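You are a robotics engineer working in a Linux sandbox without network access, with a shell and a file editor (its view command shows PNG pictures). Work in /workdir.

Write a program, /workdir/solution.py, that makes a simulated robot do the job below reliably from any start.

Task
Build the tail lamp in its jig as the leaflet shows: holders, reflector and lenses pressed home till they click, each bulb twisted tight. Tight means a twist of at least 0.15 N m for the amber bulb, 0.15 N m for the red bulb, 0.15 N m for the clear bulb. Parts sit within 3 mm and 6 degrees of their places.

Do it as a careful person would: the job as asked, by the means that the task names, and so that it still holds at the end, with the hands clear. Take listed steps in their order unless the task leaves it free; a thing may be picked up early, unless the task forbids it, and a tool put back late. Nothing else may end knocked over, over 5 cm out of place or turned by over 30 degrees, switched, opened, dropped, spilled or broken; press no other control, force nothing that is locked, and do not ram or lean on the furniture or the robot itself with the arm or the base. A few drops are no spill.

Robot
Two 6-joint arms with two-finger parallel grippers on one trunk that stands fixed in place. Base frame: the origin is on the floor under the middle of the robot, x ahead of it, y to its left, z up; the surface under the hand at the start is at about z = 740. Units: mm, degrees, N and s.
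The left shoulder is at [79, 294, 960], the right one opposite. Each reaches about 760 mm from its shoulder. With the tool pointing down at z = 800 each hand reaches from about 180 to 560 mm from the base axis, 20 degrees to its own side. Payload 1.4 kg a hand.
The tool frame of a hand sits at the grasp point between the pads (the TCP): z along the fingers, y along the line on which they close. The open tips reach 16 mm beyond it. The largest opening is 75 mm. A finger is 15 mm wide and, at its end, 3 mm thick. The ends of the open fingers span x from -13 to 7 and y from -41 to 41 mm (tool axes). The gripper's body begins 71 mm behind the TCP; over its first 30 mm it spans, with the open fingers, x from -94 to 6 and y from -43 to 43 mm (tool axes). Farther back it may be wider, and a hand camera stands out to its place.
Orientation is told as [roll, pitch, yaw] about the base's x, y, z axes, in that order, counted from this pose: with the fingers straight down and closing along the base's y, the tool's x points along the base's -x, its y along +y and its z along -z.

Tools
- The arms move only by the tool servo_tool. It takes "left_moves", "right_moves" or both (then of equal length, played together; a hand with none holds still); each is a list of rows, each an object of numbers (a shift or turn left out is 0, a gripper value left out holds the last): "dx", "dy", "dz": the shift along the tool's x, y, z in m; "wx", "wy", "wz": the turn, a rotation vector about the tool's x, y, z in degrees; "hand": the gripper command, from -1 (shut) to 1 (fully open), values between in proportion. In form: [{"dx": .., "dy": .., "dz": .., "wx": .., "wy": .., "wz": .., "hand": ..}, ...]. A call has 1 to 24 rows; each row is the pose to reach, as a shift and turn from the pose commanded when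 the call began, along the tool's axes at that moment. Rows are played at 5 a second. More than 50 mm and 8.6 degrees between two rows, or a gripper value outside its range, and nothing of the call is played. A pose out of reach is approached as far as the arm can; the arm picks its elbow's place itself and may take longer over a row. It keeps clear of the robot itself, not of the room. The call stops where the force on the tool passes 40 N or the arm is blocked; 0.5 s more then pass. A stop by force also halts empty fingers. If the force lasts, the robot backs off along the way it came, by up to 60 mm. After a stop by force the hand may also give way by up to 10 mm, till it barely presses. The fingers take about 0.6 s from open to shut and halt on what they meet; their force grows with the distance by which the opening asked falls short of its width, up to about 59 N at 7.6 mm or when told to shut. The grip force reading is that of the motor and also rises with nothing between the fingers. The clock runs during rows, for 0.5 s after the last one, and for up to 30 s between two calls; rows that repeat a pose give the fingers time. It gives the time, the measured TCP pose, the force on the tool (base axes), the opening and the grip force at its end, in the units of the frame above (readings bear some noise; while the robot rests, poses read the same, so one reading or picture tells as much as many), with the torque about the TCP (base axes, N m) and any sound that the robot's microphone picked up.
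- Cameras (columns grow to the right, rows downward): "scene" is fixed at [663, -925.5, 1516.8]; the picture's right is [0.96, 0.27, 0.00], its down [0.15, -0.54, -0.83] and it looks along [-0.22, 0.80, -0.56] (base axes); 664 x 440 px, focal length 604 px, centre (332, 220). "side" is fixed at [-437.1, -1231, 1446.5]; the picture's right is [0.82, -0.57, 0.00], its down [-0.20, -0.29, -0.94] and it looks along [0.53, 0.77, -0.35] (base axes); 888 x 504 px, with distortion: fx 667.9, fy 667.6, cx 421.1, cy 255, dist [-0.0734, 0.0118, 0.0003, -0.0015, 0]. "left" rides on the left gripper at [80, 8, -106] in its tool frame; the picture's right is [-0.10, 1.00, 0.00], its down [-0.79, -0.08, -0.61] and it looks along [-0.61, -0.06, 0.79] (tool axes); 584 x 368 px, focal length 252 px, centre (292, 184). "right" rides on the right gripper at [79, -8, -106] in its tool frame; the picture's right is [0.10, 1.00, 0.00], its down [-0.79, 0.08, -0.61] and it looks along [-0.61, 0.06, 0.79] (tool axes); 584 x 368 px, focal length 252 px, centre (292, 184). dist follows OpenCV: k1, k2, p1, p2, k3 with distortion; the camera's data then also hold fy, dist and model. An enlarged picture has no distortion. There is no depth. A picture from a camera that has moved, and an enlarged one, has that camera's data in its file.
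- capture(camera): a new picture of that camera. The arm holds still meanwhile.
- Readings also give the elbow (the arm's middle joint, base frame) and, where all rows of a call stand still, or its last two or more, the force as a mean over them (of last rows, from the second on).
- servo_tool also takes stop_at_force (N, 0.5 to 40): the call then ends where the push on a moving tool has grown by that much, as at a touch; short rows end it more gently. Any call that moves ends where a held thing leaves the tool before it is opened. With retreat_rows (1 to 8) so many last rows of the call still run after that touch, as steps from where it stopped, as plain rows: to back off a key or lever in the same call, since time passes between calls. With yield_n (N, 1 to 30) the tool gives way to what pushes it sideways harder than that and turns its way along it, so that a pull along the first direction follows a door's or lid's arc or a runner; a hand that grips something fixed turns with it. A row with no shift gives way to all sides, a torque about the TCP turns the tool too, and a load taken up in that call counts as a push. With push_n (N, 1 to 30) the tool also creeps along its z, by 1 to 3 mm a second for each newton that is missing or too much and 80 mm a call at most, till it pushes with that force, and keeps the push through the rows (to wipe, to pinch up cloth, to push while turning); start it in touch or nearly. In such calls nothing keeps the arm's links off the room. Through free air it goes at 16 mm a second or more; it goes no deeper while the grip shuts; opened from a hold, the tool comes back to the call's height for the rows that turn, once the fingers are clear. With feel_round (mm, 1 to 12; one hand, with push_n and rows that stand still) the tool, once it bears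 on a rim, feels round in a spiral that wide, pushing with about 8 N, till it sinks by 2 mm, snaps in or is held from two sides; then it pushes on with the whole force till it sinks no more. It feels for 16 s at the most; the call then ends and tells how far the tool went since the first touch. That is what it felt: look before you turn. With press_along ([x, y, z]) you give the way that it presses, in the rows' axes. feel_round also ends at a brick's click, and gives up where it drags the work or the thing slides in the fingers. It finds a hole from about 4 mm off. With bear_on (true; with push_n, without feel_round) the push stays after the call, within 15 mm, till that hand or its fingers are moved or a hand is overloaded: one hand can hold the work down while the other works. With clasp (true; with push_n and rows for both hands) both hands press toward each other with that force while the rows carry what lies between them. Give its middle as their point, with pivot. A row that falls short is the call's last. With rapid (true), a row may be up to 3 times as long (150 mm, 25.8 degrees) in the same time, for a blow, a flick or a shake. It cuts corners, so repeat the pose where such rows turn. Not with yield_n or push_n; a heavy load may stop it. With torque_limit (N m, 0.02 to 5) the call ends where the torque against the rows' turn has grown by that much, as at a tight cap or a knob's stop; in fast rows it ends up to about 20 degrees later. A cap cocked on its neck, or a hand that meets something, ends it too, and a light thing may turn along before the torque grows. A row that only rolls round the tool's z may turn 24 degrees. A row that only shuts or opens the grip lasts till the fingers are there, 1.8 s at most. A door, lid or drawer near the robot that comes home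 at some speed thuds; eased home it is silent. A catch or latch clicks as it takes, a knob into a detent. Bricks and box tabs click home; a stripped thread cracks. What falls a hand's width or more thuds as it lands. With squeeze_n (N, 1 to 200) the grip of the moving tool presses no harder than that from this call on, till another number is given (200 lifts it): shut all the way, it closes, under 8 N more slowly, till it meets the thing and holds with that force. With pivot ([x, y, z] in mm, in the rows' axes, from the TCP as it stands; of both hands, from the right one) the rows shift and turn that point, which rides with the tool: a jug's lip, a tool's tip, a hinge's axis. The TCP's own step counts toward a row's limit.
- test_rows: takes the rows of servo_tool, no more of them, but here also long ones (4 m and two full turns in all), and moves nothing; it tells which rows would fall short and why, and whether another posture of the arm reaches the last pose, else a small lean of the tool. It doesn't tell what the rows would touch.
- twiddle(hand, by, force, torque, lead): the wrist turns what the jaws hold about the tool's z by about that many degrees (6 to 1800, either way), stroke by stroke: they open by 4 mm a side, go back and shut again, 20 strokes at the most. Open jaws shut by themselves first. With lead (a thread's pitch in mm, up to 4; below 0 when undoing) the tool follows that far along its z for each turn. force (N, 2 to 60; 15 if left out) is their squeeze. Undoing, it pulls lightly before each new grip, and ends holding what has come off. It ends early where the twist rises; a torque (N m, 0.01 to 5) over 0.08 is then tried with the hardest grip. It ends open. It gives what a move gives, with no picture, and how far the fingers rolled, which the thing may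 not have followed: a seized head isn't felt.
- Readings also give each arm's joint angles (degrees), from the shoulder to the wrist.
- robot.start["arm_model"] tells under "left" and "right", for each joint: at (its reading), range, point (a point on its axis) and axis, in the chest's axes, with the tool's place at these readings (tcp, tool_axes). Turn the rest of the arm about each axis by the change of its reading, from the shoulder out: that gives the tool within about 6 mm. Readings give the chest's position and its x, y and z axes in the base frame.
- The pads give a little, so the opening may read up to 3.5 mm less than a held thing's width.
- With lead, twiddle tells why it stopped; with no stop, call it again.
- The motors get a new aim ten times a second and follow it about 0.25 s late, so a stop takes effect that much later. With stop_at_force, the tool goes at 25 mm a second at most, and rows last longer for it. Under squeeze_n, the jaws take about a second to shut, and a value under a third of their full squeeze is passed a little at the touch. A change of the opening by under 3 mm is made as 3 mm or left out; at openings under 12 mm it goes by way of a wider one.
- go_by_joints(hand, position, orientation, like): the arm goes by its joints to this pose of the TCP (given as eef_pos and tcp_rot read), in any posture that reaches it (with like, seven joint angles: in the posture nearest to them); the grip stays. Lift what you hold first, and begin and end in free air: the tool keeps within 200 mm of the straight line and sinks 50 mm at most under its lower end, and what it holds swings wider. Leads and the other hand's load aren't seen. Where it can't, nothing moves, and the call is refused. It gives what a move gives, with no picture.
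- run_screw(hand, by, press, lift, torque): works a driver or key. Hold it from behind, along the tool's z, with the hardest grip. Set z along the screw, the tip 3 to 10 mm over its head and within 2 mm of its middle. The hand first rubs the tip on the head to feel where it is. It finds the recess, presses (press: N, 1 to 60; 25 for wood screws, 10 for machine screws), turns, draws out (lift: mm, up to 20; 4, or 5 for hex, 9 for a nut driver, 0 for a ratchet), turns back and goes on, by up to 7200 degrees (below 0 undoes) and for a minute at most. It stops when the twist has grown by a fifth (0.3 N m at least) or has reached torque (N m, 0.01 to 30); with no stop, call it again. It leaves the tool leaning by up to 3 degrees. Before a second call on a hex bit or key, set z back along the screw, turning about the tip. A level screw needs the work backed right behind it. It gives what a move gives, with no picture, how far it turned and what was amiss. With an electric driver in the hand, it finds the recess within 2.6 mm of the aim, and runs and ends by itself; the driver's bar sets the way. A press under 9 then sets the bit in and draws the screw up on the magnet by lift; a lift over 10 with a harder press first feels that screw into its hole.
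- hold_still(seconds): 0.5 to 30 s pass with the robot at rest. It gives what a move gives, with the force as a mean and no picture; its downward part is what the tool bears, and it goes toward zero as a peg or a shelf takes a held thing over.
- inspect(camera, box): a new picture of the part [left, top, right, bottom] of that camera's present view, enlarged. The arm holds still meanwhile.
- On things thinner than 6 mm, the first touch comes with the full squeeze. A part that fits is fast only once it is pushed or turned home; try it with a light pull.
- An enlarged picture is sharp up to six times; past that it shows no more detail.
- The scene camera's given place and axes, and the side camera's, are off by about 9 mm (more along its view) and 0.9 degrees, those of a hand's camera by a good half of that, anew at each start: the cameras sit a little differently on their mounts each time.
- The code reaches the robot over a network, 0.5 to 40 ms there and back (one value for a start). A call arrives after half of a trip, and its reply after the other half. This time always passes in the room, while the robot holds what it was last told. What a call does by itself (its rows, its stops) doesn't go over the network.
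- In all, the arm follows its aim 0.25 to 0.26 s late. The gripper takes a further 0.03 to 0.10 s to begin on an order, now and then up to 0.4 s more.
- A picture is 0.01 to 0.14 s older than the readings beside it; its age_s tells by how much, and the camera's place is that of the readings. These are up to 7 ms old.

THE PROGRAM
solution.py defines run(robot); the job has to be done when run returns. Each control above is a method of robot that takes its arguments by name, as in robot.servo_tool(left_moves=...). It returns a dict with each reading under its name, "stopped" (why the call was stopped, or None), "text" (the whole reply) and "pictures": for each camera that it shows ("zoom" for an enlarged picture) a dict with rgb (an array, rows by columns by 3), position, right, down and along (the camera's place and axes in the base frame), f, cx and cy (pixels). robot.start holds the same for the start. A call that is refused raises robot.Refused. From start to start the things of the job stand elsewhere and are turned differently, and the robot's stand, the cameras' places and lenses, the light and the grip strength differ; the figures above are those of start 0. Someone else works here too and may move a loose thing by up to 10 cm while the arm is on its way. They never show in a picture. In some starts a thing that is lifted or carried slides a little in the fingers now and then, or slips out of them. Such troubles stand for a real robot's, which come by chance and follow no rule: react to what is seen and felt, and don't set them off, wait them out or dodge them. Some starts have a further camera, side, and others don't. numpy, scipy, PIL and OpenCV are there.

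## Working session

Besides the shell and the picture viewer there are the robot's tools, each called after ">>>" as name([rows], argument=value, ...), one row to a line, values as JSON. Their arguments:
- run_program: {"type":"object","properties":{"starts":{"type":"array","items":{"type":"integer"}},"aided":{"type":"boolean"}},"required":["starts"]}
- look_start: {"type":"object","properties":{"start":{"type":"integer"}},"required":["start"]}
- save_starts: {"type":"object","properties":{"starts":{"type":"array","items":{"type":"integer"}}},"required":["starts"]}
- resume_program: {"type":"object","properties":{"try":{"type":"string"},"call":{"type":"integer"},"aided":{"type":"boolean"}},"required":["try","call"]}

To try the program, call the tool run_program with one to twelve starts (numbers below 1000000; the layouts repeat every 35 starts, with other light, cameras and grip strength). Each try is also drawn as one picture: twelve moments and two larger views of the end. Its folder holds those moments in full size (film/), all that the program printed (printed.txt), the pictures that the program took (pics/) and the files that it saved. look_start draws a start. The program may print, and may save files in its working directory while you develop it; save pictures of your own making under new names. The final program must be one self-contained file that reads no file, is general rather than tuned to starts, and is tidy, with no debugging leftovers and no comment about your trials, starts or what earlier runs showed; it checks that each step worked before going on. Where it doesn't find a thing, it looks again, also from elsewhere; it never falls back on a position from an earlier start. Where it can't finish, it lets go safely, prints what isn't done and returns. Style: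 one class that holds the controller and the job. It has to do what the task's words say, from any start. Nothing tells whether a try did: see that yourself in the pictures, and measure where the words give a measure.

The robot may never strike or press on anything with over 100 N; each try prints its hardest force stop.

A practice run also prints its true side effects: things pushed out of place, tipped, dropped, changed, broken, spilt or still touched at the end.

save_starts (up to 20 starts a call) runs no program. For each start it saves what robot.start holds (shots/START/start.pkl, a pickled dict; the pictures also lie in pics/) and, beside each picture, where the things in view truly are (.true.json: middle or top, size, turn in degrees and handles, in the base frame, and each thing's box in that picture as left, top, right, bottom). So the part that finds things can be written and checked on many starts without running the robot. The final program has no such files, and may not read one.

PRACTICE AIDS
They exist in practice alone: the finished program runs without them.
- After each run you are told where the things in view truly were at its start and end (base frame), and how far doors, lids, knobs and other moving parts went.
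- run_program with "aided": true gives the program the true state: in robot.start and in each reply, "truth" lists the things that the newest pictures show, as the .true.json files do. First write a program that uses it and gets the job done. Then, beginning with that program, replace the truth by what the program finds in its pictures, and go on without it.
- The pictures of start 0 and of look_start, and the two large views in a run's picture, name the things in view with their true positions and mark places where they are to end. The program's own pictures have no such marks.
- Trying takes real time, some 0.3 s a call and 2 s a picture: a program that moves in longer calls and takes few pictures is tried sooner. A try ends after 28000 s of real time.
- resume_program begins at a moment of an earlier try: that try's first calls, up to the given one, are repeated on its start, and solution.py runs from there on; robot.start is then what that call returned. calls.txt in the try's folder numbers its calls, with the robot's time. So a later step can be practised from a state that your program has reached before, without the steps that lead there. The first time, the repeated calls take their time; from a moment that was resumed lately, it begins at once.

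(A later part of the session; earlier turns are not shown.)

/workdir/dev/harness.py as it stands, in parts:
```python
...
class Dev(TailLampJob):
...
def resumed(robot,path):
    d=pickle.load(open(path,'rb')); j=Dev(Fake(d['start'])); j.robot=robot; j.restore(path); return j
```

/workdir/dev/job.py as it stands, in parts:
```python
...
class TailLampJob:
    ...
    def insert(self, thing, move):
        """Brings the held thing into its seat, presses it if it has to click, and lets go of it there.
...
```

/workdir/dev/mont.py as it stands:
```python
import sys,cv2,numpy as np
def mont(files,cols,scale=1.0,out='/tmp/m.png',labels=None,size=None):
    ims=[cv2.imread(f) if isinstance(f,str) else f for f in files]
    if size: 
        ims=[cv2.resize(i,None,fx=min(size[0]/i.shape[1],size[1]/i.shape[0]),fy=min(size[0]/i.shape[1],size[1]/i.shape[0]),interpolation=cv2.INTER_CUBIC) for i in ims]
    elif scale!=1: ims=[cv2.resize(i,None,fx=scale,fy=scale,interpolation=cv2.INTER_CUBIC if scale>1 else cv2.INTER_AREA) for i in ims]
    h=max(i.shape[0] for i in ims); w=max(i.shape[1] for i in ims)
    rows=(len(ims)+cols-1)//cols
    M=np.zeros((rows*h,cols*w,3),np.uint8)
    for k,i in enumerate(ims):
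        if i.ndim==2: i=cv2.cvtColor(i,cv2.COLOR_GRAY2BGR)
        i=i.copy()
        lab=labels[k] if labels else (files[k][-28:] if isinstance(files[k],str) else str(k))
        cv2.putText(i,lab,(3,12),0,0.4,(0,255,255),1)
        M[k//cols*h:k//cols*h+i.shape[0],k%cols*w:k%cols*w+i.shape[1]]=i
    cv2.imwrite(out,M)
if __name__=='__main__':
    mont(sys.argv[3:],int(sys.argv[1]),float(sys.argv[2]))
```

```bash
cd /workdir; grep -n -B8 -A6 -i "left the\|leaves\|slipp" runs/060_start2117/log.txt | cut -c1-260 | head -60; echo ------; grep -n -B6 -A3 -i "left the\|leaves\|slipp" runs/056_start2117/log.txt | cut -c1-260 | head -60; cat src/40_room.py
```

```text
12-  #517 t700 r8  at[368.1 -49.9 837.7] F[-2.3 -0.8 -0.1] M0.02 w74.8 g0 stops so far: 1, the hardest at 40 N
13- refit clear lens q0.88 found0.98 col0.90 n224 d[-2.9 -0.5 -1.9] rot[ 0.  -0.1  0.1] #518 true[373.0, -49.0, 768.0] tilt90 mine[370.8 -49.3 767.5]
14-  #519 t702 r4 stop12 at[368.4 -48.8 805.5] F[ 0.3  0.1 -0.1] M0.05 w66.9 g0 stops so far: 1, the hardest at 40 N
15-  #520 t704 r7 stop10 at[368.4 -48.3 775.6] F[0.1 0.  0.4] M0.03 w66.9 g0 stops so far: 1, the hardest at 40 N
16- lower left0.1 None
17-  #521 t705 r1 sque50.0 at[368.8 -48.9 775.3] F[1.2 0.7 4.7] M0.05 w55.0 g53 stops so far: 1, the hardest at 40 N
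18-  #522 t706 r3  at[370.6 -47.8 833.3] F[ 0.4  0.3 -1.1] M-0.01 w55.0 g54 stops so far: 1, the hardest at 40 N
19-= pick clear lens -> True #522 t706
20:  #524 t709 r24  at[352.2 -99.3 853.9] F[ 1.3  0.6 -0.4] M0.01 w0.0 g34 stops so far: 1, the hardest at 40 N | stopped in row 8 (right hand): the held thing left the tool; the commanded pose is now the measured one
21-= set_down clear lens -> None #524 t709
22- plan clear lens left lean-90 cost15.1 final=False skew0 to[348.8  -0.8 776. ]
23-  #526 t712 r10  at[ 262.6 -329.4  993.7] F[0.3 0.1 0.6] M0.02 w0.0 g34 stops so far: 1, the hardest at 40 N
24-  #528 t717 l24  at[347.2 -80.6 852.1] F[-1.1  0.7  0.1] M0.0 w75.0 g0 stops so far: 1, the hardest at 40 N
25-  #529 t718 l2  at[347.2 -80.6 852.1] F[-1.2  1.7  0.7] M-0.03 w75.0 g0 stops so far: 1, the hardest at 40 N
26- wayup q0.00 -> q0.00 z[ 0.  0. -1.] {443: [1.2, 0.5]}
------
671-  #500 t682 r4 stop12 at[346.5  -6.7 815.7] F[0.  0.6 1.1] M0.0 w67.1 g0 stops so far: 1, the hardest at 40 N
672-  #501 t683 r7 stop10 at[345.7  -5.8 786.5] F[-0.3 -0.4  1.2] M0.03 w67.1 g0 stops so far: 1, the hardest at 40 N
673- lower left0.7 None
674-  #502 t685 r1 sque50.0 at[345.6  -5.9 786.1] F[0.7 2.2 6.7] M0.02 w55.0 g54 stops so far: 1, the hardest at 40 N
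675-  #503 t686 r3  at[345.9  -6.5 843.2] F[ 0.2  0.8 -1.7] M0.0 w55.0 g54 stops so far: 1, the hardest at 40 N
676-= pick clear lens -> True #503 t686
677:  #505 t688 r24  at[332.  -70.1 875.5] F[-1.1 -0.5 -0.8] M-0.01 w0.0 g42 stops so far: 1, the hardest at 40 N | stopped in row 6 (right hand): the held thing left the tool; the commanded pose is now the measured one
678-= insert clear lens -> False #505 t688
679-= install clear lens -> False #505 t688
680-  #507 t690 r7  at[468.  -69.4 853.4] F[ 0.6 -0.1  0. ] M-0.03 w74.8 g0 stops so far: 1, the hardest at 40 N
--
919-  #692 t920 l7 stop10 at[350.7  -1.5 773.8] F[ 0.4 -0.7  0.9] M0.02 w67.1 g0 stops so far: 1, the hardest at 40 N
920- lower left1.7 None
921-  #693 t921 l2 stop12 at[349.3   0.9 772.6] F[ 1.4 -0.2 -0.7] M0.02 w67.1 g0 stops so far: 1, the hardest at 40 N
922-  #694 t922 l1 sque50.0 at[349.5   0.6 772.9] F[ 1.2 -0.6  0. ] M0.03 w55.0 g54 stops so far: 1, the hardest at 40 N
923-  #695 t923 l3  at[351.5   1.9 832.3] F[ 0.1  0.  -1.1] M0.02 w55.0 g54 stops so far: 1, the hardest at 40 N
924-= pick clear lens -> True #695 t923
925:  #697 t926 l24  at[330.7  39.4 857.9] F[-1.9  0.7  0.6] M0.01 w0.0 g42 heard: thud | stops so far: 1, the hardest at 40 N | stopped in row 9 (left hand): the held thing left the tool; the commanded pose is now the measured one
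926-= set_down clear lens -> None #697 t926
927- plan clear lens left lean120 cost54.7 final=False skew0 to[365.7 149.7 775.7]
928-  #699 t929 l10  at[332.1  25.4 831.6] F[-1.5  1.   0.1] M-0.01 w75.0 g0 stops so far: 1, the hardest at 40 N

    # ------------------------------------------------------------ keeping clear

    def relief(self, *but, floor=0):
        """Height maps of the bench and all that stands on it, by how many mm they are widened."""
        heights = np.full(MAP_CELLS, BENCH_Z + floor, np.float32)
        heights[:int((self.chest[0] + SLAB_FRONT - 8) / CELL)] = self.chest[2] + SLAB_TOP - 8
        for thing in self.known(*but):
            for body in thing.shape.solids:
                corners = apply(thing.T, body.corners)
                i, j = np.nonzero(chart(corners))
                top = corners[:, 2].max()
                if thing.kind == "leaflet":
                    depth = apply(inv(thing.T), np.c_[(np.c_[i, j] + .5) * CELL + MAP_CORNER, i * 0 + BENCH_Z])[:, 1]
                    top = BENCH_Z + (top - BENCH_Z) * ramp(depth, -8, body.corners[:, 1].max() - 8)
                heights[i, j] = np.maximum(heights[i, j], top)
        if self.jig.T is not None:
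            heights[:, int((self.jig.T[1, 3] - BENCH_X[0] - MAP_CORNER[1]) / CELL):] = 2000
        return {by: cv2.dilate(heights, cv2.getStructuringElement(cv2.MORPH_ELLIPSE, (by + 1, by + 1)))
                for by in (0, 2, 4, 8, 16)}

    @staticmethod
    def above(heights, points):
        """The least height of each set of points over a height map."""
        return (points[..., 2] - under(heights, points)).min(-1)

    def body_room(self, hand, T, width, relief):
        """How far the gripper's body and the wrist stay above the things and off the other arm."""
        points = hand_points(width)
        P = self.bulk(hand, T, points[points[:, 2] < -30])
        parked = np.maximum(np.maximum(SIDE[hand] * P[..., 1] + 230, P[..., 0] - 400), 940 - P[..., 2]).min(-1)
        return np.minimum(self.above(relief[16], P), parked)

    def path_room(self, hand, T, relief):
        """How far the hand and what it holds stay above the things at the tool poses T."""
        room = np.minimum(self.body_room(hand, T, self.width(hand), relief) - 8,
                          self.above(relief[8], apply(T, hand_points(self.width(hand)))))
        thing = self.held[hand]
        if thing:
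            room = np.minimum(room, self.above(relief[8], apply(T @ thing.grip, thing.shape.edges[::7, :3])))
        return room

    def ways(self, hand, goal, floor):
        """Paths to a tool pose: first the clear ones, from the lowest up, then the less clear ones."""
        start, relief, others = self.aim(hand), self.relief(floor=floor), []
        needed = min(5, self.margin(hand, np.array([start, goal])).min() - .5)
        rooms = np.insert(np.minimum(self.path_room(hand, np.array([start, goal]), relief) - 1, 14), 1, 14)
        for pull in (0, 60, -50, 130):
            for level in (0, 80, 95, 110, 130, 170, 230):
                ends = []
                for T in (start, goal):
                    inward = unit(np.r_[self.shoulder[hand][:2] - T[:2, 3], 0])
                    lifted = shift(*pull * inward[:2], max(BENCH_Z + level - T[2, 3], abs(pull) / 3)) @ T
                    ends += [lifted if self.margin(hand, lifted) > needed or not pull else shift(z=lifted[2, 3] - T[2, 3]) @ T]
                legs = [[start, ends[0]], [ends[0], *self.joint_path(hand, *ends)], subdivide(ends[1], [ends[1], goal], 22, 7)]
                merit = 0
                for leg, room in zip(legs, rooms):
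                    fine = np.array(subdivide(leg[0], leg, 12, 4))
                    merit += min(self.path_room(hand, fine, relief).min() - room, 0) + 5 * min(self.margin(hand, fine).min() - needed, 0)
                path = [B for leg in legs for A, B in zip(leg, leg[1:]) if norm(between(A, B)) > .05] or [goal]
                if merit == 0:
                    yield path
                else:
                    others.append((merit - len(others) / 10, path))
        yield from (path for _, path in sorted(others, key=lambda way: -way[0])[:5])

    def travel(self, hand, goal, opening=None, rest=1):
        """Brings the tool to a pose, with the other arm parked.  Tells whether it got there.

        Where the robot can follow none of the paths, it goes half way and tries anew from there."""
        other, opening = "right" if hand == "left" else "left", None if self.held[hand] else opening
        if norm(self.aim(other)[:3, 3] - self.parking(other)[:3, 3]) > 60 and norm(between(goal, self.parking(hand))) > 1:
            self.travel(other, self.parking(other), rest=0)
        for floor in (LENS_TOP - 10, LENS_TOP + 25, LENS_TOP + 25):
            whole, again = tee(islice(self.ways(hand, goal, floor), 8))
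            halves = (path[:len(path) // 2] for path in again if len(path) > 5)
            path = next((path for path in chain(whole, halves) if self.in_reach(hand, path)), None)
            if not path:
                break
            arrives = norm(between(path[-1], goal)) < 1
            if self.play(hand, path, opening, rest if arrives else 2):
                self.failed.append(goal)
            elif arrives:
                return True
            else:
                self.take_stock(hand)
            if self.held[hand] and not self.still_holds(hand):
                return False
        self.failed += [goal] * 3
        return False

    def parking(self, hand):
        return pose(self.shoulder[hand] + (205, 30 * SIDE[hand], 35), about(1, -9) @ DOWN)

    def look(self, hand, point, distance, points=None, yaw=None, pitch=0, roll=0, opening=None):
        """Looks at a point from as near the wished side as can be reached."""
        radial = np.degrees(np.arctan2(*(point - self.shoulder[hand])[1::-1]))
        yaw = radial if yaw is None else yaw
        options = [(abs(dy) / 30 + abs(dp) / 15 + dd / 40 + abs(roll - r) / 15,
                    self.viewpoint(hand, point, distance + dd, yaw + dy, pitch + dp, r))
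                   for dy in range(-90, 91, 15) for dp in range(-45, 31, 15) for dd in (0, 35, 80, 140, 220)
                   for r in {roll, 0}]
        T = np.array([T for _, T in options])
        margin = self.margin(hand, T)
        cost = (np.array([c for c, _ in options]) + 2 * np.maximum(6 - margin, 0) + 20 * ramp(margin, 3, 0)
                + np.maximum(22 - self.path_room(hand, T, self.relief(floor=LENS_TOP - 10)), 0))
        any(self.travel(hand, T[k], opening, 2) for k in cost.argsort()[:12:4])
        return self.picture(hand, points)
```

```bash
cd /workdir; cat dev/harness.py; ls runs/060_start2117/st; sed -n 505,530p runs/060_start2117/calls.txt | cut -c1-200; cat src/70_seating.py
```

```text
from devtools import *
import os,traceback
LOG=open('log.txt','a',buffering=1)
def say(*a,show=False):
    print(*a,file=LOG)
    if show: print(*a)
class Dev(TailLampJob):
    truth={}; npic=0; ncall=0; JITTER=0
    def call(s,name,**kw):
        r=super().call(name,**kw); s.ncall+=1
        for t in r.get('truth') or []: s.truth[t['name']]=t
        if name=='test_rows' and 'short' in r['text']: say('  test',r['text'][:120])
        if 'clock' in r and name not in('capture','inspect'):
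            h='left' if 'left_moves' in kw or kw.get('hand')=='left' else 'right'
            o=' '.join(f'{k[:4]}{v}' for k,v in kw.items() if not k.endswith('_moves')); n=len(kw.get(h+'_moves',[]))
            extra=[l.replace('the force on the tool changed by as much as was asked; the commanded pose now lies on the row\'s line, as far','FORCE..')[:150] for l in r['text'].splitlines() if not l.startswith(('clock','left_','right_','chest','truth','left joints','right joints'))]
            extra=[l.split('..')[0] for l in extra]
            say(f"  #{s.ncall} t{r['clock']:.0f} {h[0]}{name if name!='servo_tool' else n} {o} at{s.tool(h)[:3,3]} F{np.array(r[h+'_wrist_force'])} M{r[h+'_moment'][2]} w{r[h+'_width']} g{r[h+'_grip_force']:.0f}",' | '.join(extra)[:400])
        return r
    def refit(s,view,thing,T,cov,starts=3):
        f=super().refit(view,thing,T,cov,starts)
        if starts==1: return f
        tr=s.truth.get(NAMES.get(thing.name,thing.name))
        say(f' refit {thing.name}',None if not f else f"q{f.quality:.2f} found{f.found:.2f} col{f.colour:.2f} n{f.count} d{(apply(f.T,thing.middle)-apply(T,thing.middle))} rot{between(T,f.T)[3:]}",f'#{s.ncall}',f"true{tr['centre']} tilt{tr['tilt']} mine{apply(f.T,thing.middle)}" if tr and f else '')
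        if f:
            view.items=getattr(view,'items',[])+[(Record(edges=f.points),f.T,f.hits)]; os.makedirs('ov',exist_ok=True); cv2.imwrite(f'ov/{s.ncall:03d}.png',dots(view,view.items))
        return f
    def snap(s,view,kind):
        os.makedirs('cases',exist_ok=True)
        d={k:getattr(s,k) for k in 'joint_offset arm_offset mount tint shoulder chest wanted truth ncall'.split()}
        d['view']={k:getattr(view,k) for k in 'hand f centre size width joints'.split()}; d['png']=cv2.imencode('.png',view.rgb)[1]
        d['things']={n:{k:getattr(t,k) for k in ('T','home','grip','anchor','width') if hasattr(t,k)} for n,t in s.things.items()}
        d['held']={h:t and t.name for h,t in s.held.items()}; d['lean']=s.held[view.hand].grasp.lean
        pickle.dump(d,open(f'cases/{s.ncall:04d}{kind}.pkl','wb'))
    def check_grip(s,view):
        s.snap(view,'g'); t=s.held[view.hand]; a=t.anchor; f=super().check_grip(view)
        if t.anchor is not a: say(f' SLID {t.name} {between(inv(a),inv(t.anchor))} #{s.ncall}')
        return f
    def line_up(s,thing,hand):
        g=super().line_up(thing,hand); tr=s.truth.get(NAMES.get(thing.name,thing.name)); hs=s.truth.get('tail lamp housing')
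        if g is None: say(' lineup None'); return g
        if s.JITTER and FITS[thing.kind].press:
            if not hasattr(thing,'jit'): a=np.random.uniform(0,6.28); thing.jit=s.JITTER*np.array([np.cos(a),np.sin(a),0]); say(' JITTER',thing.jit)
            g=shift(*thing.jit)@g
        est=apply(s.aim(hand)*0+s.tool(hand)@thing.grip,thing.middle)-apply(g@thing.grip,thing.middle); msg=''
        if tr and hs and thing is not s.housing:
            frame=pose(np.array(hs['centre'])-(0,0,12),s.jig.T[:3,:3]); true=np.array(tr['centre'])-apply(frame@inv(s.housing.T)@s.seat(thing),thing.middle); msg=f"err{est-true} ttilt{tr['tilt']}"
        say(f" lineup {thing.name} est{est} tilt{angle_between((s.tool(hand)@thing.grip)[:3,2],(0,0,1)):.0f} {msg} #{s.ncall}"); return g
    def accept(s,thing,fit,least):
        ok=TailLampJob.accept(thing,fit,least); t=s.truth.get(NAMES.get(thing.name,thing.name))
        say(f' accept {thing.name} {ok}',None if not fit else f"q{fit.quality:.2f} at{apply(fit.T,thing.middle)} tilt{angle_between(fit.T[:3,2],(0,0,1)):.0f}", '' if not(t and fit) else f"err{apply(fit.T,thing.middle)-t['centre']} ttilt{t['tilt']}",f'#{s.ncall}')
        return ok
    def sign_of_lie(s,view,lens,T):
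        r=super().sign_of_lie(view,lens,T); d=s.__dict__.setdefault('_sg',{}).setdefault(round(view.f),{}); k=tuple(T[:3,2].round().astype(int).tolist()); d[k]=max(d.get(k,0),round(float(r),1)); return r
    def which_way_up(s,lens,view,fit):
        s._sg={}; q=fit.quality; f=super().which_way_up(lens,view,fit); say(f' wayup q{q:.2f} ->',f and f'q{f.quality:.2f} z{f.T[:3,2]}',{k:sorted(d.values())[:-3:-1] for k,d in s._sg.items()}); return f
    def lower(s,hand,goal,force=10):
        r=super().lower(hand,goal,force); say(f' lower left{r:.1f} {s.held[hand] and s.held[hand].name}'); return r
    def attempt(s,action,*a):
        def g(*a):
            try: return action(*a)
            except Exception: say(traceback.format_exc(),show=True); raise
        g.__name__=action.__name__
        return super().attempt(g,*a)
    def plan(s,thing):
        m=super().plan(thing); say(f" plan {thing.name} {m.hand} lean{m.grasp.lean} cost{m.cost:.1f} final={m.final} skew{getattr(m,'skew',0):.0f} to{m.release[:3,3]}"); return m
    def save(s,name='state.pkl'):
        pickle.dump({k:v for k,v in s.__dict__.items() if k not in('robot','reading')}|{'start':s.robot.start},open(name,'wb'))
    def restore(s,path):
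        d=pickle.load(open(path,'rb')); st=d.pop('start'); fresh=s.things; s.__dict__.update(d); s.reading=s.robot.start
        for n,t in s.things.items():
            t.tries=t.moves=t.missed=0; t.errand=None
            if not hasattr(t,'snapped'): t.snapped=t.home and t.kind in ('holder','lens','reflector')
            t.rests=fresh[n].all_rests if t.rests is t.all_rests else fresh[n].rests
            for k in ('all_rests','grasps')+(() if n=='housing' else ('shape','corners')):
                if hasattr(fresh[n],k): setattr(t,k,getattr(fresh[n],k))
        s.housing=s.things['housing']
        for t in s.things.values():
            if t.home and t.T is not None and t is not s.housing: s.housing.shape=join(s.housing.shape,moved(t.shape,inv(s.housing.T)@t.T)); t.T=None
        real=s.robot
        class R:
            start=st
            def __getattr__(_,n): return getattr(real,n)
        s.robot=R()
    def install(s,thing):
        os.makedirs('st',exist_ok=True); s.save(f'st/{s.ncall}.pkl'); return super().install(thing)
def traced(name):
    f=getattr(Dev,name)
    def g(s,*a,**k):
        lab=next((x.name for x in a if hasattr(x,'name')),''); r=f(s,*a,**k)
        v=r if isinstance(r,(bool,np.bool_,type(None))) else between(r.off@s.seat(a[1]),r.T) if name=='sight_seated' else (r.hand,r.grasp.lean,r.stroke,round(r.cost,1)) if name=='overhead' else 'ok'
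        say(f'= {name} {lab} -> {v} #{s.ncall} t{s.reading["clock"]:.0f}'); return r
    setattr(Dev,name,g)
for n in 'survey pick set_down insert sight_seated check_housing reseat left_standing tighten install clear_jig locate search overhead push_home secure caught draw_near'.split(): traced(n)
def dots(view,items):
    im=view.rgb[...,::-1].copy()
    for sh,T,hits in items:
        for p,h in zip(pixels(view,T,sh.edges).round().astype(int),hits):
            if 0<=p[1]<im.shape[0] and 0<=p[0]<im.shape[1]: im[p[1],p[0]]=(0,255,0) if h else (255,0,255)
    return im
def resumed(robot,path):
    d=pickle.load(open(path,'rb')); j=Dev(Fake(d['start'])); j.robot=robot; j.restore(path); return j
508.pkl
605.pkl
673.pkl
704.pkl
707.pkl
710.pkl
713.pkl
505 688.1 s servo_tool
506 688.4 s test_rows
507 690.3 s servo_tool
508 690.4 s inspect
509 691.1 s test_rows
510 692.9 s servo_tool
511 692.9 s inspect
512 693.1 s inspect
513 694.1 s test_rows
514 696.5 s servo_tool
515 696.5 s inspect
516 697.5 s test_rows
517 699.6 s servo_tool
518 699.7 s inspect
519 701.8 s servo_tool
520 703.7 s servo_tool
521 705.2 s servo_tool
522 706.3 s servo_tool
523 706.5 s test_rows
524 708.6 s servo_tool
525 709.3 s test_rows
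526 711.9 s servo_tool
527 712.0 s test_rows
528 717.3 s servo_tool
529 718.3 s servo_tool
530 718.3 s inspect

    # ------------------------------------------------------------ seating the parts

    def lamp_shift(self, view):
        """By what motion the jig and the lamp in it lie off their known place in a view, if they show."""
        lamp = self.jig
        if self.housing.home:
            shape = join(lamp.shape, moved(self.housing.shape, inv(lamp.T) @ self.housing.T))
            lamp = Record(**{**vars(lamp), "shape": shape, "members": [self.housing]})
        tools = self.links(view.hand, view.joints + np.eye(7, 6) * JOINT_PLAY)[0]
        J = between(lamp.T, tools[6] @ inv(tools[:6]) @ lamp.T)
        fit = self.refit(view, lamp, lamp.T, J.T @ J + np.diag(np.square([1.3, 1.3, 1.3, .4, .4, .3])), 5)
        return fit.T @ inv(lamp.T) if fit and fit.found > .5 else None

    def line_up(self, thing, hand):
        """The tool's pose that seats the held thing, as one picture shows both.

        Where the housing hides the jig, the jig's surveyed place will do."""
        places = np.array([self.seat(thing), self.tool(hand) @ thing.grip])
        view = self.picture(hand, np.vstack(apply(places, thing.corners)), 2.2)
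        self.check_grip(view)
        off = self.lamp_shift(view)
        if off is None:
            off = self.lamp_shift(self.picture(hand))
        if off is None and thing is self.housing:
            off = np.eye(4)
        return None if off is None else self.upright(hand, off @ places[0])

    def approach(self, thing, move):
        """Brings the held thing to just over its seat and gives the tool's pose that seats it."""
        hand, fit = move.hand, FITS[thing.kind]
        for _ in range(4):
            goal = self.line_up(thing, hand) if self.still_holds(hand) else None
            if goal is None or angle_between(goal[:3, 2], move.release[:3, 2]) > 14:
                break
            miss = between(shift(z=fit.entry + 6) @ goal, self.tool(hand))
            if norm(miss[:3]) < 6 and norm(miss[3:]) < 5:
                return goal
            climb = goal[2, 3] + fit.hover - self.aim(hand)[2, 3]
            if climb > 8:
                self.rise(hand, climb)
            if not (self.steer(hand, shift(z=fit.hover) @ goal, 3) and self.steer(hand, shift(z=fit.entry + 6) @ goal, 3)):
                self.rise(hand, 12)
        return None

    def press(self, hand, thing):
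        """Presses a part straight down, harder and harder, till it clicks or gives way without a click."""
        fit, start, level = FITS[thing.kind], self.aim(hand), self.height(hand)
        for load in range(10, fit.press + 12, 4):
            gone = level - self.height(hand) > 2 * fit.catch + 3.5
            if self.clicks or gone or self.force(hand)[2] > fit.press or self.bear(hand, start, load):
                break
        thing.snapped |= self.clicks > 0

    def shows_lamp_raised(self, view, by):
        """Whether a view shows the lamp so much higher rather than in the jig."""
        places = [self.housing.T, shift(z=by) @ self.housing.T]
        fits = [self.refit(view, self.housing, T, self.spread(self.housing, T, 2.5, 3.5, 1.5, 1)) for T in places]
        low, high = (fit.found if fit else 0 for fit in fits)
        return high > max(low + .1, .45)

    def caught(self, hand):
        """Whether the held bulb has been right in, so that the lamp rises with it.  It is then put back down."""
        bulb, lift = self.held[hand], FITS["bulb"].entry + 8
        seated = shift(z=self.seat(bulb)[2, 3] - (self.aim(hand) @ bulb.grip)[2, 3]) @ self.aim(hand)
        self.steer(hand, shift(z=lift) @ seated, 4)
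        if not self.shows_lamp_raised(self.picture(hand), self.height(hand) - seated[2, 3]):
            return False
        self.lower(hand, shift(z=-5) @ seated)
        return True

    def leave(self, thing, hand):
        """Lets go of a thing in its seat."""
        self.ease(hand)
        self.let_go(hand, FITS[thing.kind].gap)
        thing.T = shift(z=FITS[thing.kind].catch) @ self.seat(thing)
        return True

    def insert(self, thing, move):
        """Brings the held thing into its seat, presses it if it has to click, and lets go of it there.

        Where it stays on the rim, it is not pressed, which would tilt it against its neighbours, but lined
        up anew and then tried a little to each side.  A bulb swings between the pads at such a touch, so it
        gets only one try from each grasp."""
        hand, fit = move.hand, FITS[thing.kind]
        if not self.travel(hand, shift(z=fit.hover) @ move.release, rest=2):
            return False
        offsets = np.vstack([np.zeros((2, 3)), ring(fit.play, 0, n=4)[[1, 3, 0, 2]], np.zeros((1, 3)), ring(1.6 * fit.play, 0, n=4)])
        for attempt, (x, y, _) in enumerate(offsets[thing.tries - 1:thing.tries] if thing.kind == "bulb" else offsets):
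            goal = None if self.popped else self.approach(thing, move)
            if goal is None:
                break
            self.steer(hand, shift(x, y, fit.entry + 2.5) @ goal, 2.5)
            self.clicks = 0
            left = self.lower(hand, shift(x, y, fit.catch - 5) @ goal) + fit.catch - 5
            inside = left < (fit.entry + fit.catch) / 2 or thing.kind == "bulb" and self.caught(hand)
            if fit.press and (self.clicks or left < (fit.entry + fit.catch) / 2 + 1.2 + attempt / 4):
                self.press(hand, thing)
            if self.still_holds(hand) and (thing.snapped or inside and (fit.entry > 10 or attempt > 5)):
                return self.leave(thing, hand)
            self.steer(hand, shift(z=fit.entry + 6) @ goal, 4)
        self.rise(hand, fit.hover)
        return False

    def push_home(self, thing):
        """Presses on a part in its seat with the fingertips.  Tells whether it was felt at about its height."""
        relief, top = self.relief(), self.seat(thing)[:3, 3]
        top[2] = under(relief[0], top)
        T = shift(*top) @ turn(2, np.arange(0, 360, 15))[:, None] @ turn(1, np.arange(-36, 37, 12)) @ pose(axes=DOWN) @ shift(z=-16)
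        T = T.reshape(-1, 4, 4)
        costs = {hand: self.tool_costs(hand, shift(z=4) @ T, 6, relief) for hand in SIDE}
        hand = min(costs, key=lambda hand: costs[hand].min())
        goal = T[costs[hand].argmin()]
        if not self.travel(hand, shift(z=40) @ goal, 17, 2):
            return False
        off = self.lamp_shift(self.picture(hand))
        goal = goal if off is None else off @ goal
        self.steer(hand, shift(z=14) @ goal, 3)
        self.clicks = 0
        felt = 1 < self.lower(hand, shift(z=-9) @ goal) < 15
        if felt:
            self.press(hand, thing)
        self.rise(hand, HOVER)
        return felt

    def sight_seated(self, view, thing, expected):
        """The fit of a thing that is expected in its seat, with the lamp's shift in that view, if both show."""
        off = self.lamp_shift(view)
        if off is None:
            return None
        for spread in ((1.2, 1.8, 1.5, 1), (3.5, 3, 7, 3)):
            fit = self.refit(view, thing, off @ expected, self.spread(thing, expected, *spread))
            if fit and fit.found > .55 and fit.colour > .3:
                fit.T, fit.off = self.untwisted(thing, fit.T, expected), off
                return fit
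        return None

    def sightings_of(self, thing, expected):
        """The fits of a thing that is expected in its seat, from one side after the other."""
        hand = "left" if self.jig.T[1, 3] > 0 else "right"
        hand = min(SIDE, key=lambda h: (norm(self.aim(h)[:3, 3] - self.parking(h)[:3, 3]) < 60, h != hand))
        for yaw in (None, -60 * SIDE[hand], 40 * SIDE[hand]):
            view = self.look(hand, self.jig.T[:3, 3], 240, apply(self.jig.T, self.jig.corners), yaw, opening=FULL_OPEN)
            fit = self.sight_seated(view, thing, expected)
            if fit:
                yield fit

    def check_housing(self):
        """Looks at the housing and notes whether it sits in the jig."""
        housing, housing.home = self.housing, False
        for fit in self.sightings_of(housing, self.jig.T):
            if np.less(self.apart(housing, fit.T, fit.off @ self.jig.T), (3, 2.5)).all():
                housing.T = self.jig.T @ step(between(fit.off @ self.jig.T, fit.T) * (.6, .6, 0, 0, 0, .6))
                housing.home = True
                break
        return housing.home

    def left_standing(self, thing):
        """Whether a part that was let go in its seat is still seen there, straight or not."""
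        if thing is self.housing or thing.T is None or self.holder_of(thing) or self.apart(thing, thing.T, self.seat(thing))[0] > 12:
            return False
        fit = next(self.sightings_of(thing, thing.T), None)
        if fit and self.apart(thing, fit.T, fit.off @ self.seat(thing))[1] > 7:
            thing.T = inv(fit.off) @ fit.T
        return bool(fit)

    def overhead(self, thing, longest=0):
        """The easiest grasp from above of a seated thing, and how far it can turn clockwise from there."""
        relief, moves = self.relief(thing), []
        for hand in SIDE:
            for grasp in (grasp for grasp in thing.grasps if abs(grasp.lean) <= 36 and grasp.seating < HOPELESS):
                poses = grasp.poses[::-1]
                cost = worst = self.tool_costs(hand, thing.T @ poses, grasp.width, relief) + abs(grasp.lean) / 12
                for k in range(longest // 15 + 1):
                    worst = np.maximum(worst, np.roll(cost, -k))
                    if k >= 2 or not longest:
                        moves.append(Record(hand=hand, grasp=grasp, grip=inv(poses[worst.argmin()]), skew=0,
                                            stroke=15 * k, cost=worst.min() + longest / (15 * k or 1)))
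        return min(moves, key=lambda move: move.cost)

    def take_seated(self, thing, move):
        """Grips a thing that stands in its seat.  Where it doesn't show time and again, the lamp tells its place."""
        standing, opening = thing.T, min(move.grasp.width + 30, FULL_OPEN)
        if not self.travel(move.hand, shift(z=40) @ standing @ inv(move.grip), opening, 2):
            return False
        view = self.picture(move.hand, self.surroundings(thing, 30))
        fit = self.sight_seated(view, thing, standing)
        off = self.lamp_shift(view) if not fit and thing.tries > 3 else None
        if not fit and off is None:
            self.failed += [self.aim(move.hand)] * 2
            return False
        seen = fit.T if fit else off @ standing
        thing.T = shift(*apply(seen, move.grasp.point) - apply(standing, move.grasp.point)) @ standing
        return self.take(thing, move)

    def reseat(self, thing):
        """Takes a thing that stands in its seat with a straighter grasp, and seats it anew."""
        move = self.overhead(thing)
        move.release = self.seat(thing) @ inv(move.grip)
        if not self.take_seated(thing, move):
            return False
        if thing.kind == "bulb" and self.caught(move.hand):
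            return self.leave(thing, move.hand)
        return self.insert(thing, move)

    def twist(self, hand, angles, **options):
        """Turns the held bulb clockwise.  The hand bears on it meanwhile, which keeps the holder from turning along."""
        axis = shift(*apply(self.aim(hand) @ self.held[hand].grip, (0, 0, GLOBE_Z)))
        return self.play(hand, axis @ turn(2, -np.array(angles)) @ inv(axis) @ self.aim(hand), None, 1, load=BEARING, **options)

    def tighten(self, bulb):
        """Twists a bulb that stands in its holder, stroke by stroke, till it is felt to bear the torque.

        A stop that comes before the thread can have run out has to be felt twice."""
        standing, turned = bulb.T, 0
        for _ in range(7):
            move = self.overhead(bulb, 165)
            if not self.take_seated(bulb, move):
                bulb.T = standing
                return False
            hand, start, torque = move.hand, self.tool(move.hand), 0
            self.bear(hand, start, BEARING / 2)
            self.bear(hand, start, BEARING)
            if self.twist(hand, np.arange(5, move.stroke - 9, 5), torque_limit=TIGHT + .03):
                self.bear(hand, self.tool(hand), BEARING)
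                for _ in range(10):
                    self.twist(hand, [.9])
                    torque = self.reading[hand + "_moment"][2] - WRIST_FRICTION
                    if torque > TIGHT + .02:
                        break
            turned += norm(between(start, self.tool(hand))[3:])
            self.ease(hand)
            self.let_go(hand)
            bulb.T = standing
            if torque >= TIGHT:
                if turned > 60:
                    return True
                turned = 60
        return False
```

```bash
cd /workdir; grep -n "SQUEEZE" src/*.py; head -12 dev/devtools.py; cat > solution.py <<'E'
import sys
sys.path.insert(0,'/workdir/dev')
from harness import *
import job
def run(robot):
    job.SQUEEZE=14
    j=resumed(robot,'/workdir/runs/056_start2117/st/508.pkl'); Dev.survey=lambda s:True; j.run()
E
ls runs/056_start2117/st
```

```text
src/10_geometry.py:278:SQUEEZE, BEARING = 50., 18.
src/60_handling.py:41:            self.jaws(hand, 0, SQUEEZE)
import sys,pickle,time,cv2,numpy as np
sys.path.insert(0,'/workdir/dev')
from job import *
from mont import mont
from scipy.optimize import least_squares
np.set_printoptions(precision=1,suppress=True,linewidth=170)
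def overlay(view,items,scale=1,mask=False):
    im=cv2.resize(view.rgb[...,::-1],None,fx=scale,fy=scale,interpolation=cv2.INTER_CUBIC)
    if mask:
        c,_=cv2.findContours(cv2.resize(view.mask.astype(np.uint8),im.shape[1::-1],interpolation=cv2.INTER_NEAREST),cv2.RETR_LIST,cv2.CHAIN_APPROX_NONE); cv2.drawContours(im,c,-1,(255,128,0),1)
    for shape,T in items:
        X,u,n,c=visible_edges(view,shape,inv(view.T)@T,np.zeros_like(view.mask))
1157.pkl
1312.pkl
133.pkl
161.pkl
188.pkl
222.pkl
270.pkl
316.pkl
385.pkl
417.pkl
446.pkl
474.pkl
508.pkl
615.pkl
64.pkl
821.pkl
994.pkl
```

>>> resume_program(try="056_start2117", call=508, aided=true)

```text
start 2117: the program ran to its end; ended at 777 s after 68 calls; force stops 0; side effects: none; picture: runs/063_start2117/film.png
truly, at the start (base frame, mm): tail lamp housing middle [354.0, 38.0, 752.0], turned -86.0 degrees; green bulb holder middle [400.0, -171.0, 755.0], turned 169.0 degrees; blue bulb holder middle [306.0, -379.0, 755.0], turned -123.0 degrees; yellow bulb holder middle [516.0, -68.0, 763.0], turned -42.0 degrees; amber bulb middle [561.0, -181.0, 754.0], turned 58.0 degrees; red bulb middle [310.0, -227.0, 751.0], turned 121.0 degrees; clear bulb middle [459.0, -254.0, 755.0], turned 120.0 degrees; red reflector middle [484.0, -447.0, 747.0], turned 151.0 degrees; amber lens middle [547.0, 307.0, 768.0], turned -54.0 degrees; red lens middle [529.0, 208.0, 768.0], turned -29.0 degrees; clear lens middle [445.0, 286.0, 768.0], turned -2.0 degrees; orange lead middle [327.0, -605.0, 743.0]; white lead middle [415.0, -605.0, 743.0]; bulb board middle [443.0, -327.0, 751.0], turned -91.0 degrees; orange plug middle [306.0, -703.0, 747.0], turned -180.0 degrees; orange plug middle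 [348.0, -703.0, 747.0], turned 180.0 degrees
truly, at the end (base frame, mm): tail lamp housing middle [499.0, -49.0, 760.0], turned -90.0 degrees; green bulb holder middle [500.0, 37.0, 769.0], turned -103.0 degrees; blue bulb holder middle [500.0, -25.0, 769.0], turned 178.0 degrees; yellow bulb holder middle [499.0, -87.0, 769.0], turned -121.0 degrees; amber bulb middle [500.0, 37.0, 792.0], turned 53.0 degrees; red bulb middle [500.0, -25.0, 792.0], turned 64.0 degrees; clear bulb middle [499.0, -87.0, 792.0], turned 66.0 degrees; red reflector middle [499.0, -143.0, 773.0], turned -90.0 degrees; amber lens middle [500.0, 37.0, 795.0], turned -180.0 degrees; red lens middle [500.0, -25.0, 795.0], turned -90.0 degrees; clear lens middle [499.0, -87.0, 795.0], turned 90.0 degrees; bulb board middle [443.0, -327.0, 751.0], turned -91.0 degrees; orange lead middle [327.0, -605.0, 743.0]; white lead middle [415.0, -605.0, 743.0]; green lead middle [503.0, -605.0, 743.0]
The tail lamp is built.
```

```bash
cd /workdir; cut -c1-230 runs/063_start2117/log.txt | head -48
```

```text
= left_standing clear lens -> False #508 t690
 plan clear lens right lean12 cost1.9 final=True skew0 to[499.7 -88.4 811.4]
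  #510 t693 r6  at[343.4 -59.4 869.7] F[-0.2 -0.8  0.1] M0.04 w74.8 g0 stops so far: 1, the hardest at 40 N
 wayup q0.91 -> q0.91 z[ 1.   0.1 -0. ] {496: [1.3, 0.5], 742: [1.5, 0.4]}
 accept clear lens True q0.91 at[370.4 -48.9 766.6] tilt91 err[-2.6  0.1 -1.4] ttilt90 #512
 plan clear lens right lean-90 cost15.0 final=False skew0 to[ 336.2 -157.3  776. ]
  #514 t696 r9  at[346.  -68.7 853.1] F[0.7 1.3 0. ] M0.05 w74.8 g0 stops so far: 1, the hardest at 40 N
 wayup q0.91 -> q0.91 z[1.  0.1 0. ] {611: [2.2, 0.5]}
 accept clear lens True q0.91 at[373.4 -48.6 769.3] tilt90 err[0.4 0.4 1.3] ttilt90 #515
= locate clear lens -> True #515 t696
 plan clear lens right lean-90 cost15.0 final=False skew0 to[ 336.2 -157.3  776. ]
  #517 t699 r8  at[367.9 -48.6 837.1] F[-2.2 -0.9  0. ] M0.02 w74.8 g0 stops so far: 1, the hardest at 40 N
 refit clear lens q0.88 found0.99 col0.90 n224 d[-3.  -0.4 -1.9] rot[0.1 0.1 0.1] #518 true[373.0, -49.0, 768.0] tilt90 mine[370.4 -49.1 767.4]
  #519 t701 r4 stop12 at[368.  -49.3 806.2] F[0.1 0.  0. ] M0.04 w66.9 g0 stops so far: 1, the hardest at 40 N
  #520 t703 r7 stop10 at[368.2 -49.1 776. ] F[0.  0.1 0.4] M0.02 w66.9 g0 stops so far: 1, the hardest at 40 N
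 lower left0.6 None
  #521 t705 r1 sque14 at[367.8 -49.1 775.2] F[ 0.6 -0.1  1.6] M0.01 w55.7 g14 stops so far: 1, the hardest at 40 N
  #522 t706 r3  at[369.9 -47.9 834.3] F[-0.2  0.  -1.9] M-0.02 w55.7 g15 stops so far: 1, the hardest at 40 N
= pick clear lens -> True #522 t706
  #524 t711 r24  at[ 337.7 -158.5  836.9] F[-0.1 -0.2  0.9] M0.02 w55.7 g15 stops so far: 1, the hardest at 40 N
 refit clear lens q0.91 found1.00 col0.91 n149 d[ 0.3 -0.  -0.7] rot[ 0.1 -0.5  0.3] #525 true[336.0, -155.0, 828.0] tilt91 mine[ 336.2 -157.   828.3]
  #526 t714 r5 stop12 at[ 333.7 -155.8  789.5] F[-0.1  0.   0.7] M-0.02 w55.7 g14 stops so far: 1, the hardest at 40 N
  #527 t716 r5 stop7 at[ 334.  -157.2  776.8] F[1.  0.6 1.4] M0.0 w55.7 g15 stops so far: 1, the hardest at 40 N | stopped in row 5 (right hand): FORCE
  #528 t717 r2 stop7 at[ 333.8 -156.9  776.5] F[-0.5 -0.1  4.2] M0.03 w55.7 g15 stops so far: 1, the hardest at 40 N | stopped in row 2 (right hand): FORCE
 lower left3.6 clear lens
  #529 t718 r2  at[ 333.6 -156.7  777.5] F[ 0.8  0.5 -1.5] M-0.01 w55.7 g14 stops so far: 1, the hardest at 40 N
  #530 t718 r1 sque200 at[ 333.2 -157.   777.5] F[0.9 0.  0. ] M0.02 w67.5 g0 stops so far: 1, the hardest at 40 N
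  #531 t720 r2  at[ 336.1 -154.   822.2] F[-0.4 -1.3 -1.2] M0.02 w67.5 g0 stops so far: 1, the hardest at 40 N
= set_down clear lens -> None #531 t720
 plan clear lens right lean36 cost8.3 final=True skew0 to[499.7 -91.7 810.7]
  #533 t725 r20  at[ 343.8 -149.   859.7] F[-2.  -1.6 -0.7] M0.04 w74.6 g0 stops so far: 1, the hardest at 40 N
 wayup q0.82 -> q0.30 z[ 0.  0. -1.] {423: [0.4, 0.2], 754: [0.4, 0.2]}
 accept clear lens False q0.30 at[ 331.  -157.1  769. ] tilt177 err[-4.  -3.1  1. ] ttilt90 #535
 accept clear lens True q0.77 at[ 331.6 -156.6  768.2] tilt3 err[-3.4 -2.6  0.2] ttilt90 #536
 plan clear lens right lean12 cost1.9 final=True skew0 to[499.7 -88.4 811.4]
  #538 t728 r8  at[ 305.1 -169.9  855.4] F[1.6 0.4 0.7] M0.01 w74.6 g0 stops so far: 1, the hardest at 40 N
 wayup q0.82 -> q0.30 z[-0.6 -0.8 -0. ] {504: [0.5, 0.4], 677: [0.5, 0.4]}
 accept clear lens False q0.30 at[ 331.9 -156.   776.9] tilt91 err[-3.1 -2.   8.9] ttilt90 #540
 accept clear lens True q0.88 at[ 334.5 -155.8  770.5] tilt92 err[-0.5 -1.8  2.5] ttilt90 #541
 plan clear lens right lean-90 cost15.6 final=False skew0 to[ 336.2 -157.3  776. ]
  #543 t732 r10  at[ 323.4 -184.7  856. ] F[-0.7  0.  -0.2] M-0.02 w74.6 g0 stops so far: 1, the hardest at 40 N
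 wayup q0.93 -> q0.93 z[-0.8  0.6  0. ] {456: [1.2, 0.5], 637: [1.3, 0.5]}
 accept clear lens True q0.93 at[ 334.6 -154.2  768.8] tilt90 err[-0.4 -0.2  0.8] ttilt90 #545
= locate clear lens -> True #545 t732
 plan clear lens right lean36 cost8.0 final=True skew0 to[499.7 -91.7 810.7]
  #547 t738 r24  at[ 321.6 -145.5  890.9] F[-0.2  0.5 -0.9] M0.04 w74.6 g0 stops so far: 1, the hardest at 40 N
  #548 t740 r5  at[ 321.9 -144.6  832.5] F[-0.7 -0.1  1.4] M0.01 w74.6 g0 stops so far: 1, the hardest at 40 N
 refit clear lens q0.48 found0.66 col0.73 n220 d[-2.2 -0.  -0.5] rot[0.5 0.1 0.5] #549 true[335.0, -154.0, 768.0] tilt90 mine[ 332.4 -154.2  768.3]
```

```bash
cd /workdir; grep -n "END" runs/060_start2117/log.txt runs/056_start2117/log.txt | cut -c1-700; for f in $(grep -l "left the tool" runs/*/log.txt); do echo $f; grep -B1 "left the tool" $f | cut -c1-150; done 2>/dev/null | head -70; cat runs/060_start2117/printed.txt
```

```text
runs/056_start2117/log.txt:1491:END taillamphousing:0 greenH:1 blueH:0 yellowH:0 amberbulb:1 redbulb:0 clearbulb:0 redreflector:0 amberlens:0 redlens:0 clearlens:180
runs/031_start7/log.txt
 plan amber lens left lean-36 cost8.5 final=False skew0 to[340.   51.2 783.6]
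  #632 t666 l6  at[357.6 -52.9 854.1] F[ 1.8 -1.3 -0.1] M0.04 w25.4 g0 stopped in row 1 (left hand): the held thing left the tool; the commanded pose 
runs/031_start8/log.txt
= pick amber lens -> True #539 t574
  #541 t577 l24  at[389.6 293.6 861.6] F[-0.3  0.6  0.1] M-0.03 w25.0 g0 stopped in row 8 (left hand): the held thing left the tool; the commanded pos
runs/038_start11/log.txt
  #369 t504 l1 sque50.0 at[389.8 288.1 782.8] F[-1.5 -0.9  2.3] M0.02 w55.2 g54 
  #370 t506 l3  at[389.3 287.4 842.7] F[0.1 0.6 0.2] M-0.01 w0.0 g37 stopped in row 3 (left hand): the held thing left the tool; the commanded pose is
runs/039_start22/log.txt
= pick clear lens -> True #553 t754
  #555 t756 l16  at[466.4 250.1 913.9] F[-2.8  0.2  0.5] M0.0 w0.0 g38 stopped in row 7 (left hand): the held thing left the tool; the commanded pose 
runs/042_start45/log.txt
= pick clear lens -> True #533 t729
  #535 t731 l24  at[498.3 199.  879.6] F[-1.6  0.2 -0.4] M0.02 w0.0 g41 stopped in row 5 (left hand): the held thing left the tool; the commanded pose
runs/042_start52/log.txt
  #119 t161 r1 sque50.0 at[352.   38.3 759.4] F[1.7 3.  5.4] M-0.04 w57.7 g54 
  #120 t163 r3  at[349.9  36.9 821.6] F[ 0.2 -0.5 -0.6] M-0.02 w0.0 g41 stopped in row 3 (right hand): the held thing left the tool; the commanded pos
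runs/044_start45/log.txt
  #461 t604 l2  at[394.3  37.  817.4] F[ 1.9  0.4 29.1] M0.04 w18.2 g8 
  #462 t605 l3  at[398.8  32.5 867.9] F[ 1.2 -1.4 -1.2] M0.02 w16.6 g0 stopped in row 3 (left hand): the held thing left the tool; the commanded pose 
--
  #474 t621 l2  at[394.2 -22.4 812.9] F[-2.1 -0.2 30.2] M0.01 w18.2 g8 
  #475 t622 l4  at[399.2 -28.1 857.2] F[ 0.5  0.2 -0.7] M0.05 w16.6 g0 stopped in row 4 (left hand): the held thing left the tool; the commanded pose 
--
  #567 t749 l2  at[395.8 -21.4 815.4] F[-2.2 -0.8 27.7] M-0.02 w18.2 g7 
  #568 t750 l3  at[398.5 -25.3 871.5] F[-0.8  0.1 -1. ] M0.01 w16.6 g0 stopped in row 3 (left hand): the held thing left the tool; the commanded pose 
runs/044_start46/log.txt
  #459 t619 r2  at[444.7  21.2 824. ] F[1.5 1.8 7.9] M0.02 w17.3 g2 stops so far: 1, the hardest at 42 N
  #460 t620 r2  at[444.8  21.9 824.7] F[-1.5 -1.2  5.8] M0.02 w17.4 g3 stops so far: 1, the hardest at 42 N | stopped in row 2 (right hand): the held 
  #461 t622 r8  at[445.9  22.  866.7] F[-2.  -1.7 -0.4] M0.0 w16.6 g0 stops so far: 1, the hardest at 42 N | stopped in row 3 (right hand): the held t
runs/044_start58/log.txt
  #805 t1082 l2  at[536.5  36.5 808.4] F[-4.6  3.9 29.4] M0.03 w17.6 g4 
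  #806 t1083 l4  at[545.1  31.2 856.7] F[-1.2  0.4  0.1] M0.0 w16.9 g0 stopped in row 4 (left hand): the held thing left the tool; the commanded pose 
runs/044_start60/log.txt
  #512 t665 r2  at[494.1 -91.4 816.6] F[-0.7 -0.3 28.9] M-0.01 w17.8 g8 
  #513 t666 r3  at[497.5 -90.9 867.8] F[-0.2  0.4 -0.8] M-0.01 w16.8 g0 stopped in row 3 (right hand): the held thing left the tool; the commanded pos
runs/044_start63/log.txt
  #590 t804 r2  at[533.8 -43.5 809.8] F[-3.8 -2.1 28.6] M0.02 w17.5 g4 
  #591 t805 r4  at[542.  -39.1 865.3] F[ 0.3  0.9 -1.2] M0.03 w16.8 g0 stopped in row 4 (right hand): the held thing left the tool; the commanded pose
--
  #677 t906 l2  at[543.   33.9 810.6] F[-1.3  3.5 29.5] M0.06 w17.2 g4 
  #678 t908 l13  at[548.7  31.8 847. ] F[ 0.7  0.5 -1.2] M-0.01 w16.5 g0 stopped in row 4 (left hand): the held thing left the tool; the commanded pos
runs/056_start2108/log.txt
= pick red lens -> True #505 t678
  #507 t680 r15  at[405.   12.1 881.5] F[-0.1  0.  -0.6] M-0.03 w0.0 g41 stopped in row 7 (right hand): the held thing left the tool; the commanded po
runs/056_start2112/log.txt
= pick amber lens -> True #486 t700
  #488 t704 l21  at[401.5 275.5 867.5] F[-1.5 -0.7  0.5] M0.01 w0.0 g6 stopped in row 9 (left hand): the held thing left the tool; the commanded pose 
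runs/056_start2117/log.txt
= pick clear lens -> True #503 t686
  #505 t688 r24  at[332.  -70.1 875.5] F[-1.1 -0.5 -0.8] M-0.01 w0.0 g42 stops so far: 1, the hardest at 40 N | stopped in row 6 (right hand): the hel
--
= pick clear lens -> True #695 t923
  #697 t926 l24  at[330.7  39.4 857.9] F[-1.9  0.7  0.6] M0.01 w0.0 g42 heard: thud | stops so far: 1, the hardest at 40 N | stopped in row 9 (left ha
runs/060_start2117/log.txt
= pick clear lens -> True #522 t706
  #524 t709 r24  at[352.2 -99.3 853.9] F[ 1.3  0.6 -0.4] M0.01 w0.0 g34 stops so far: 1, the hardest at 40 N | stopped in row 8 (right hand): the held
Not done: clear lens
```

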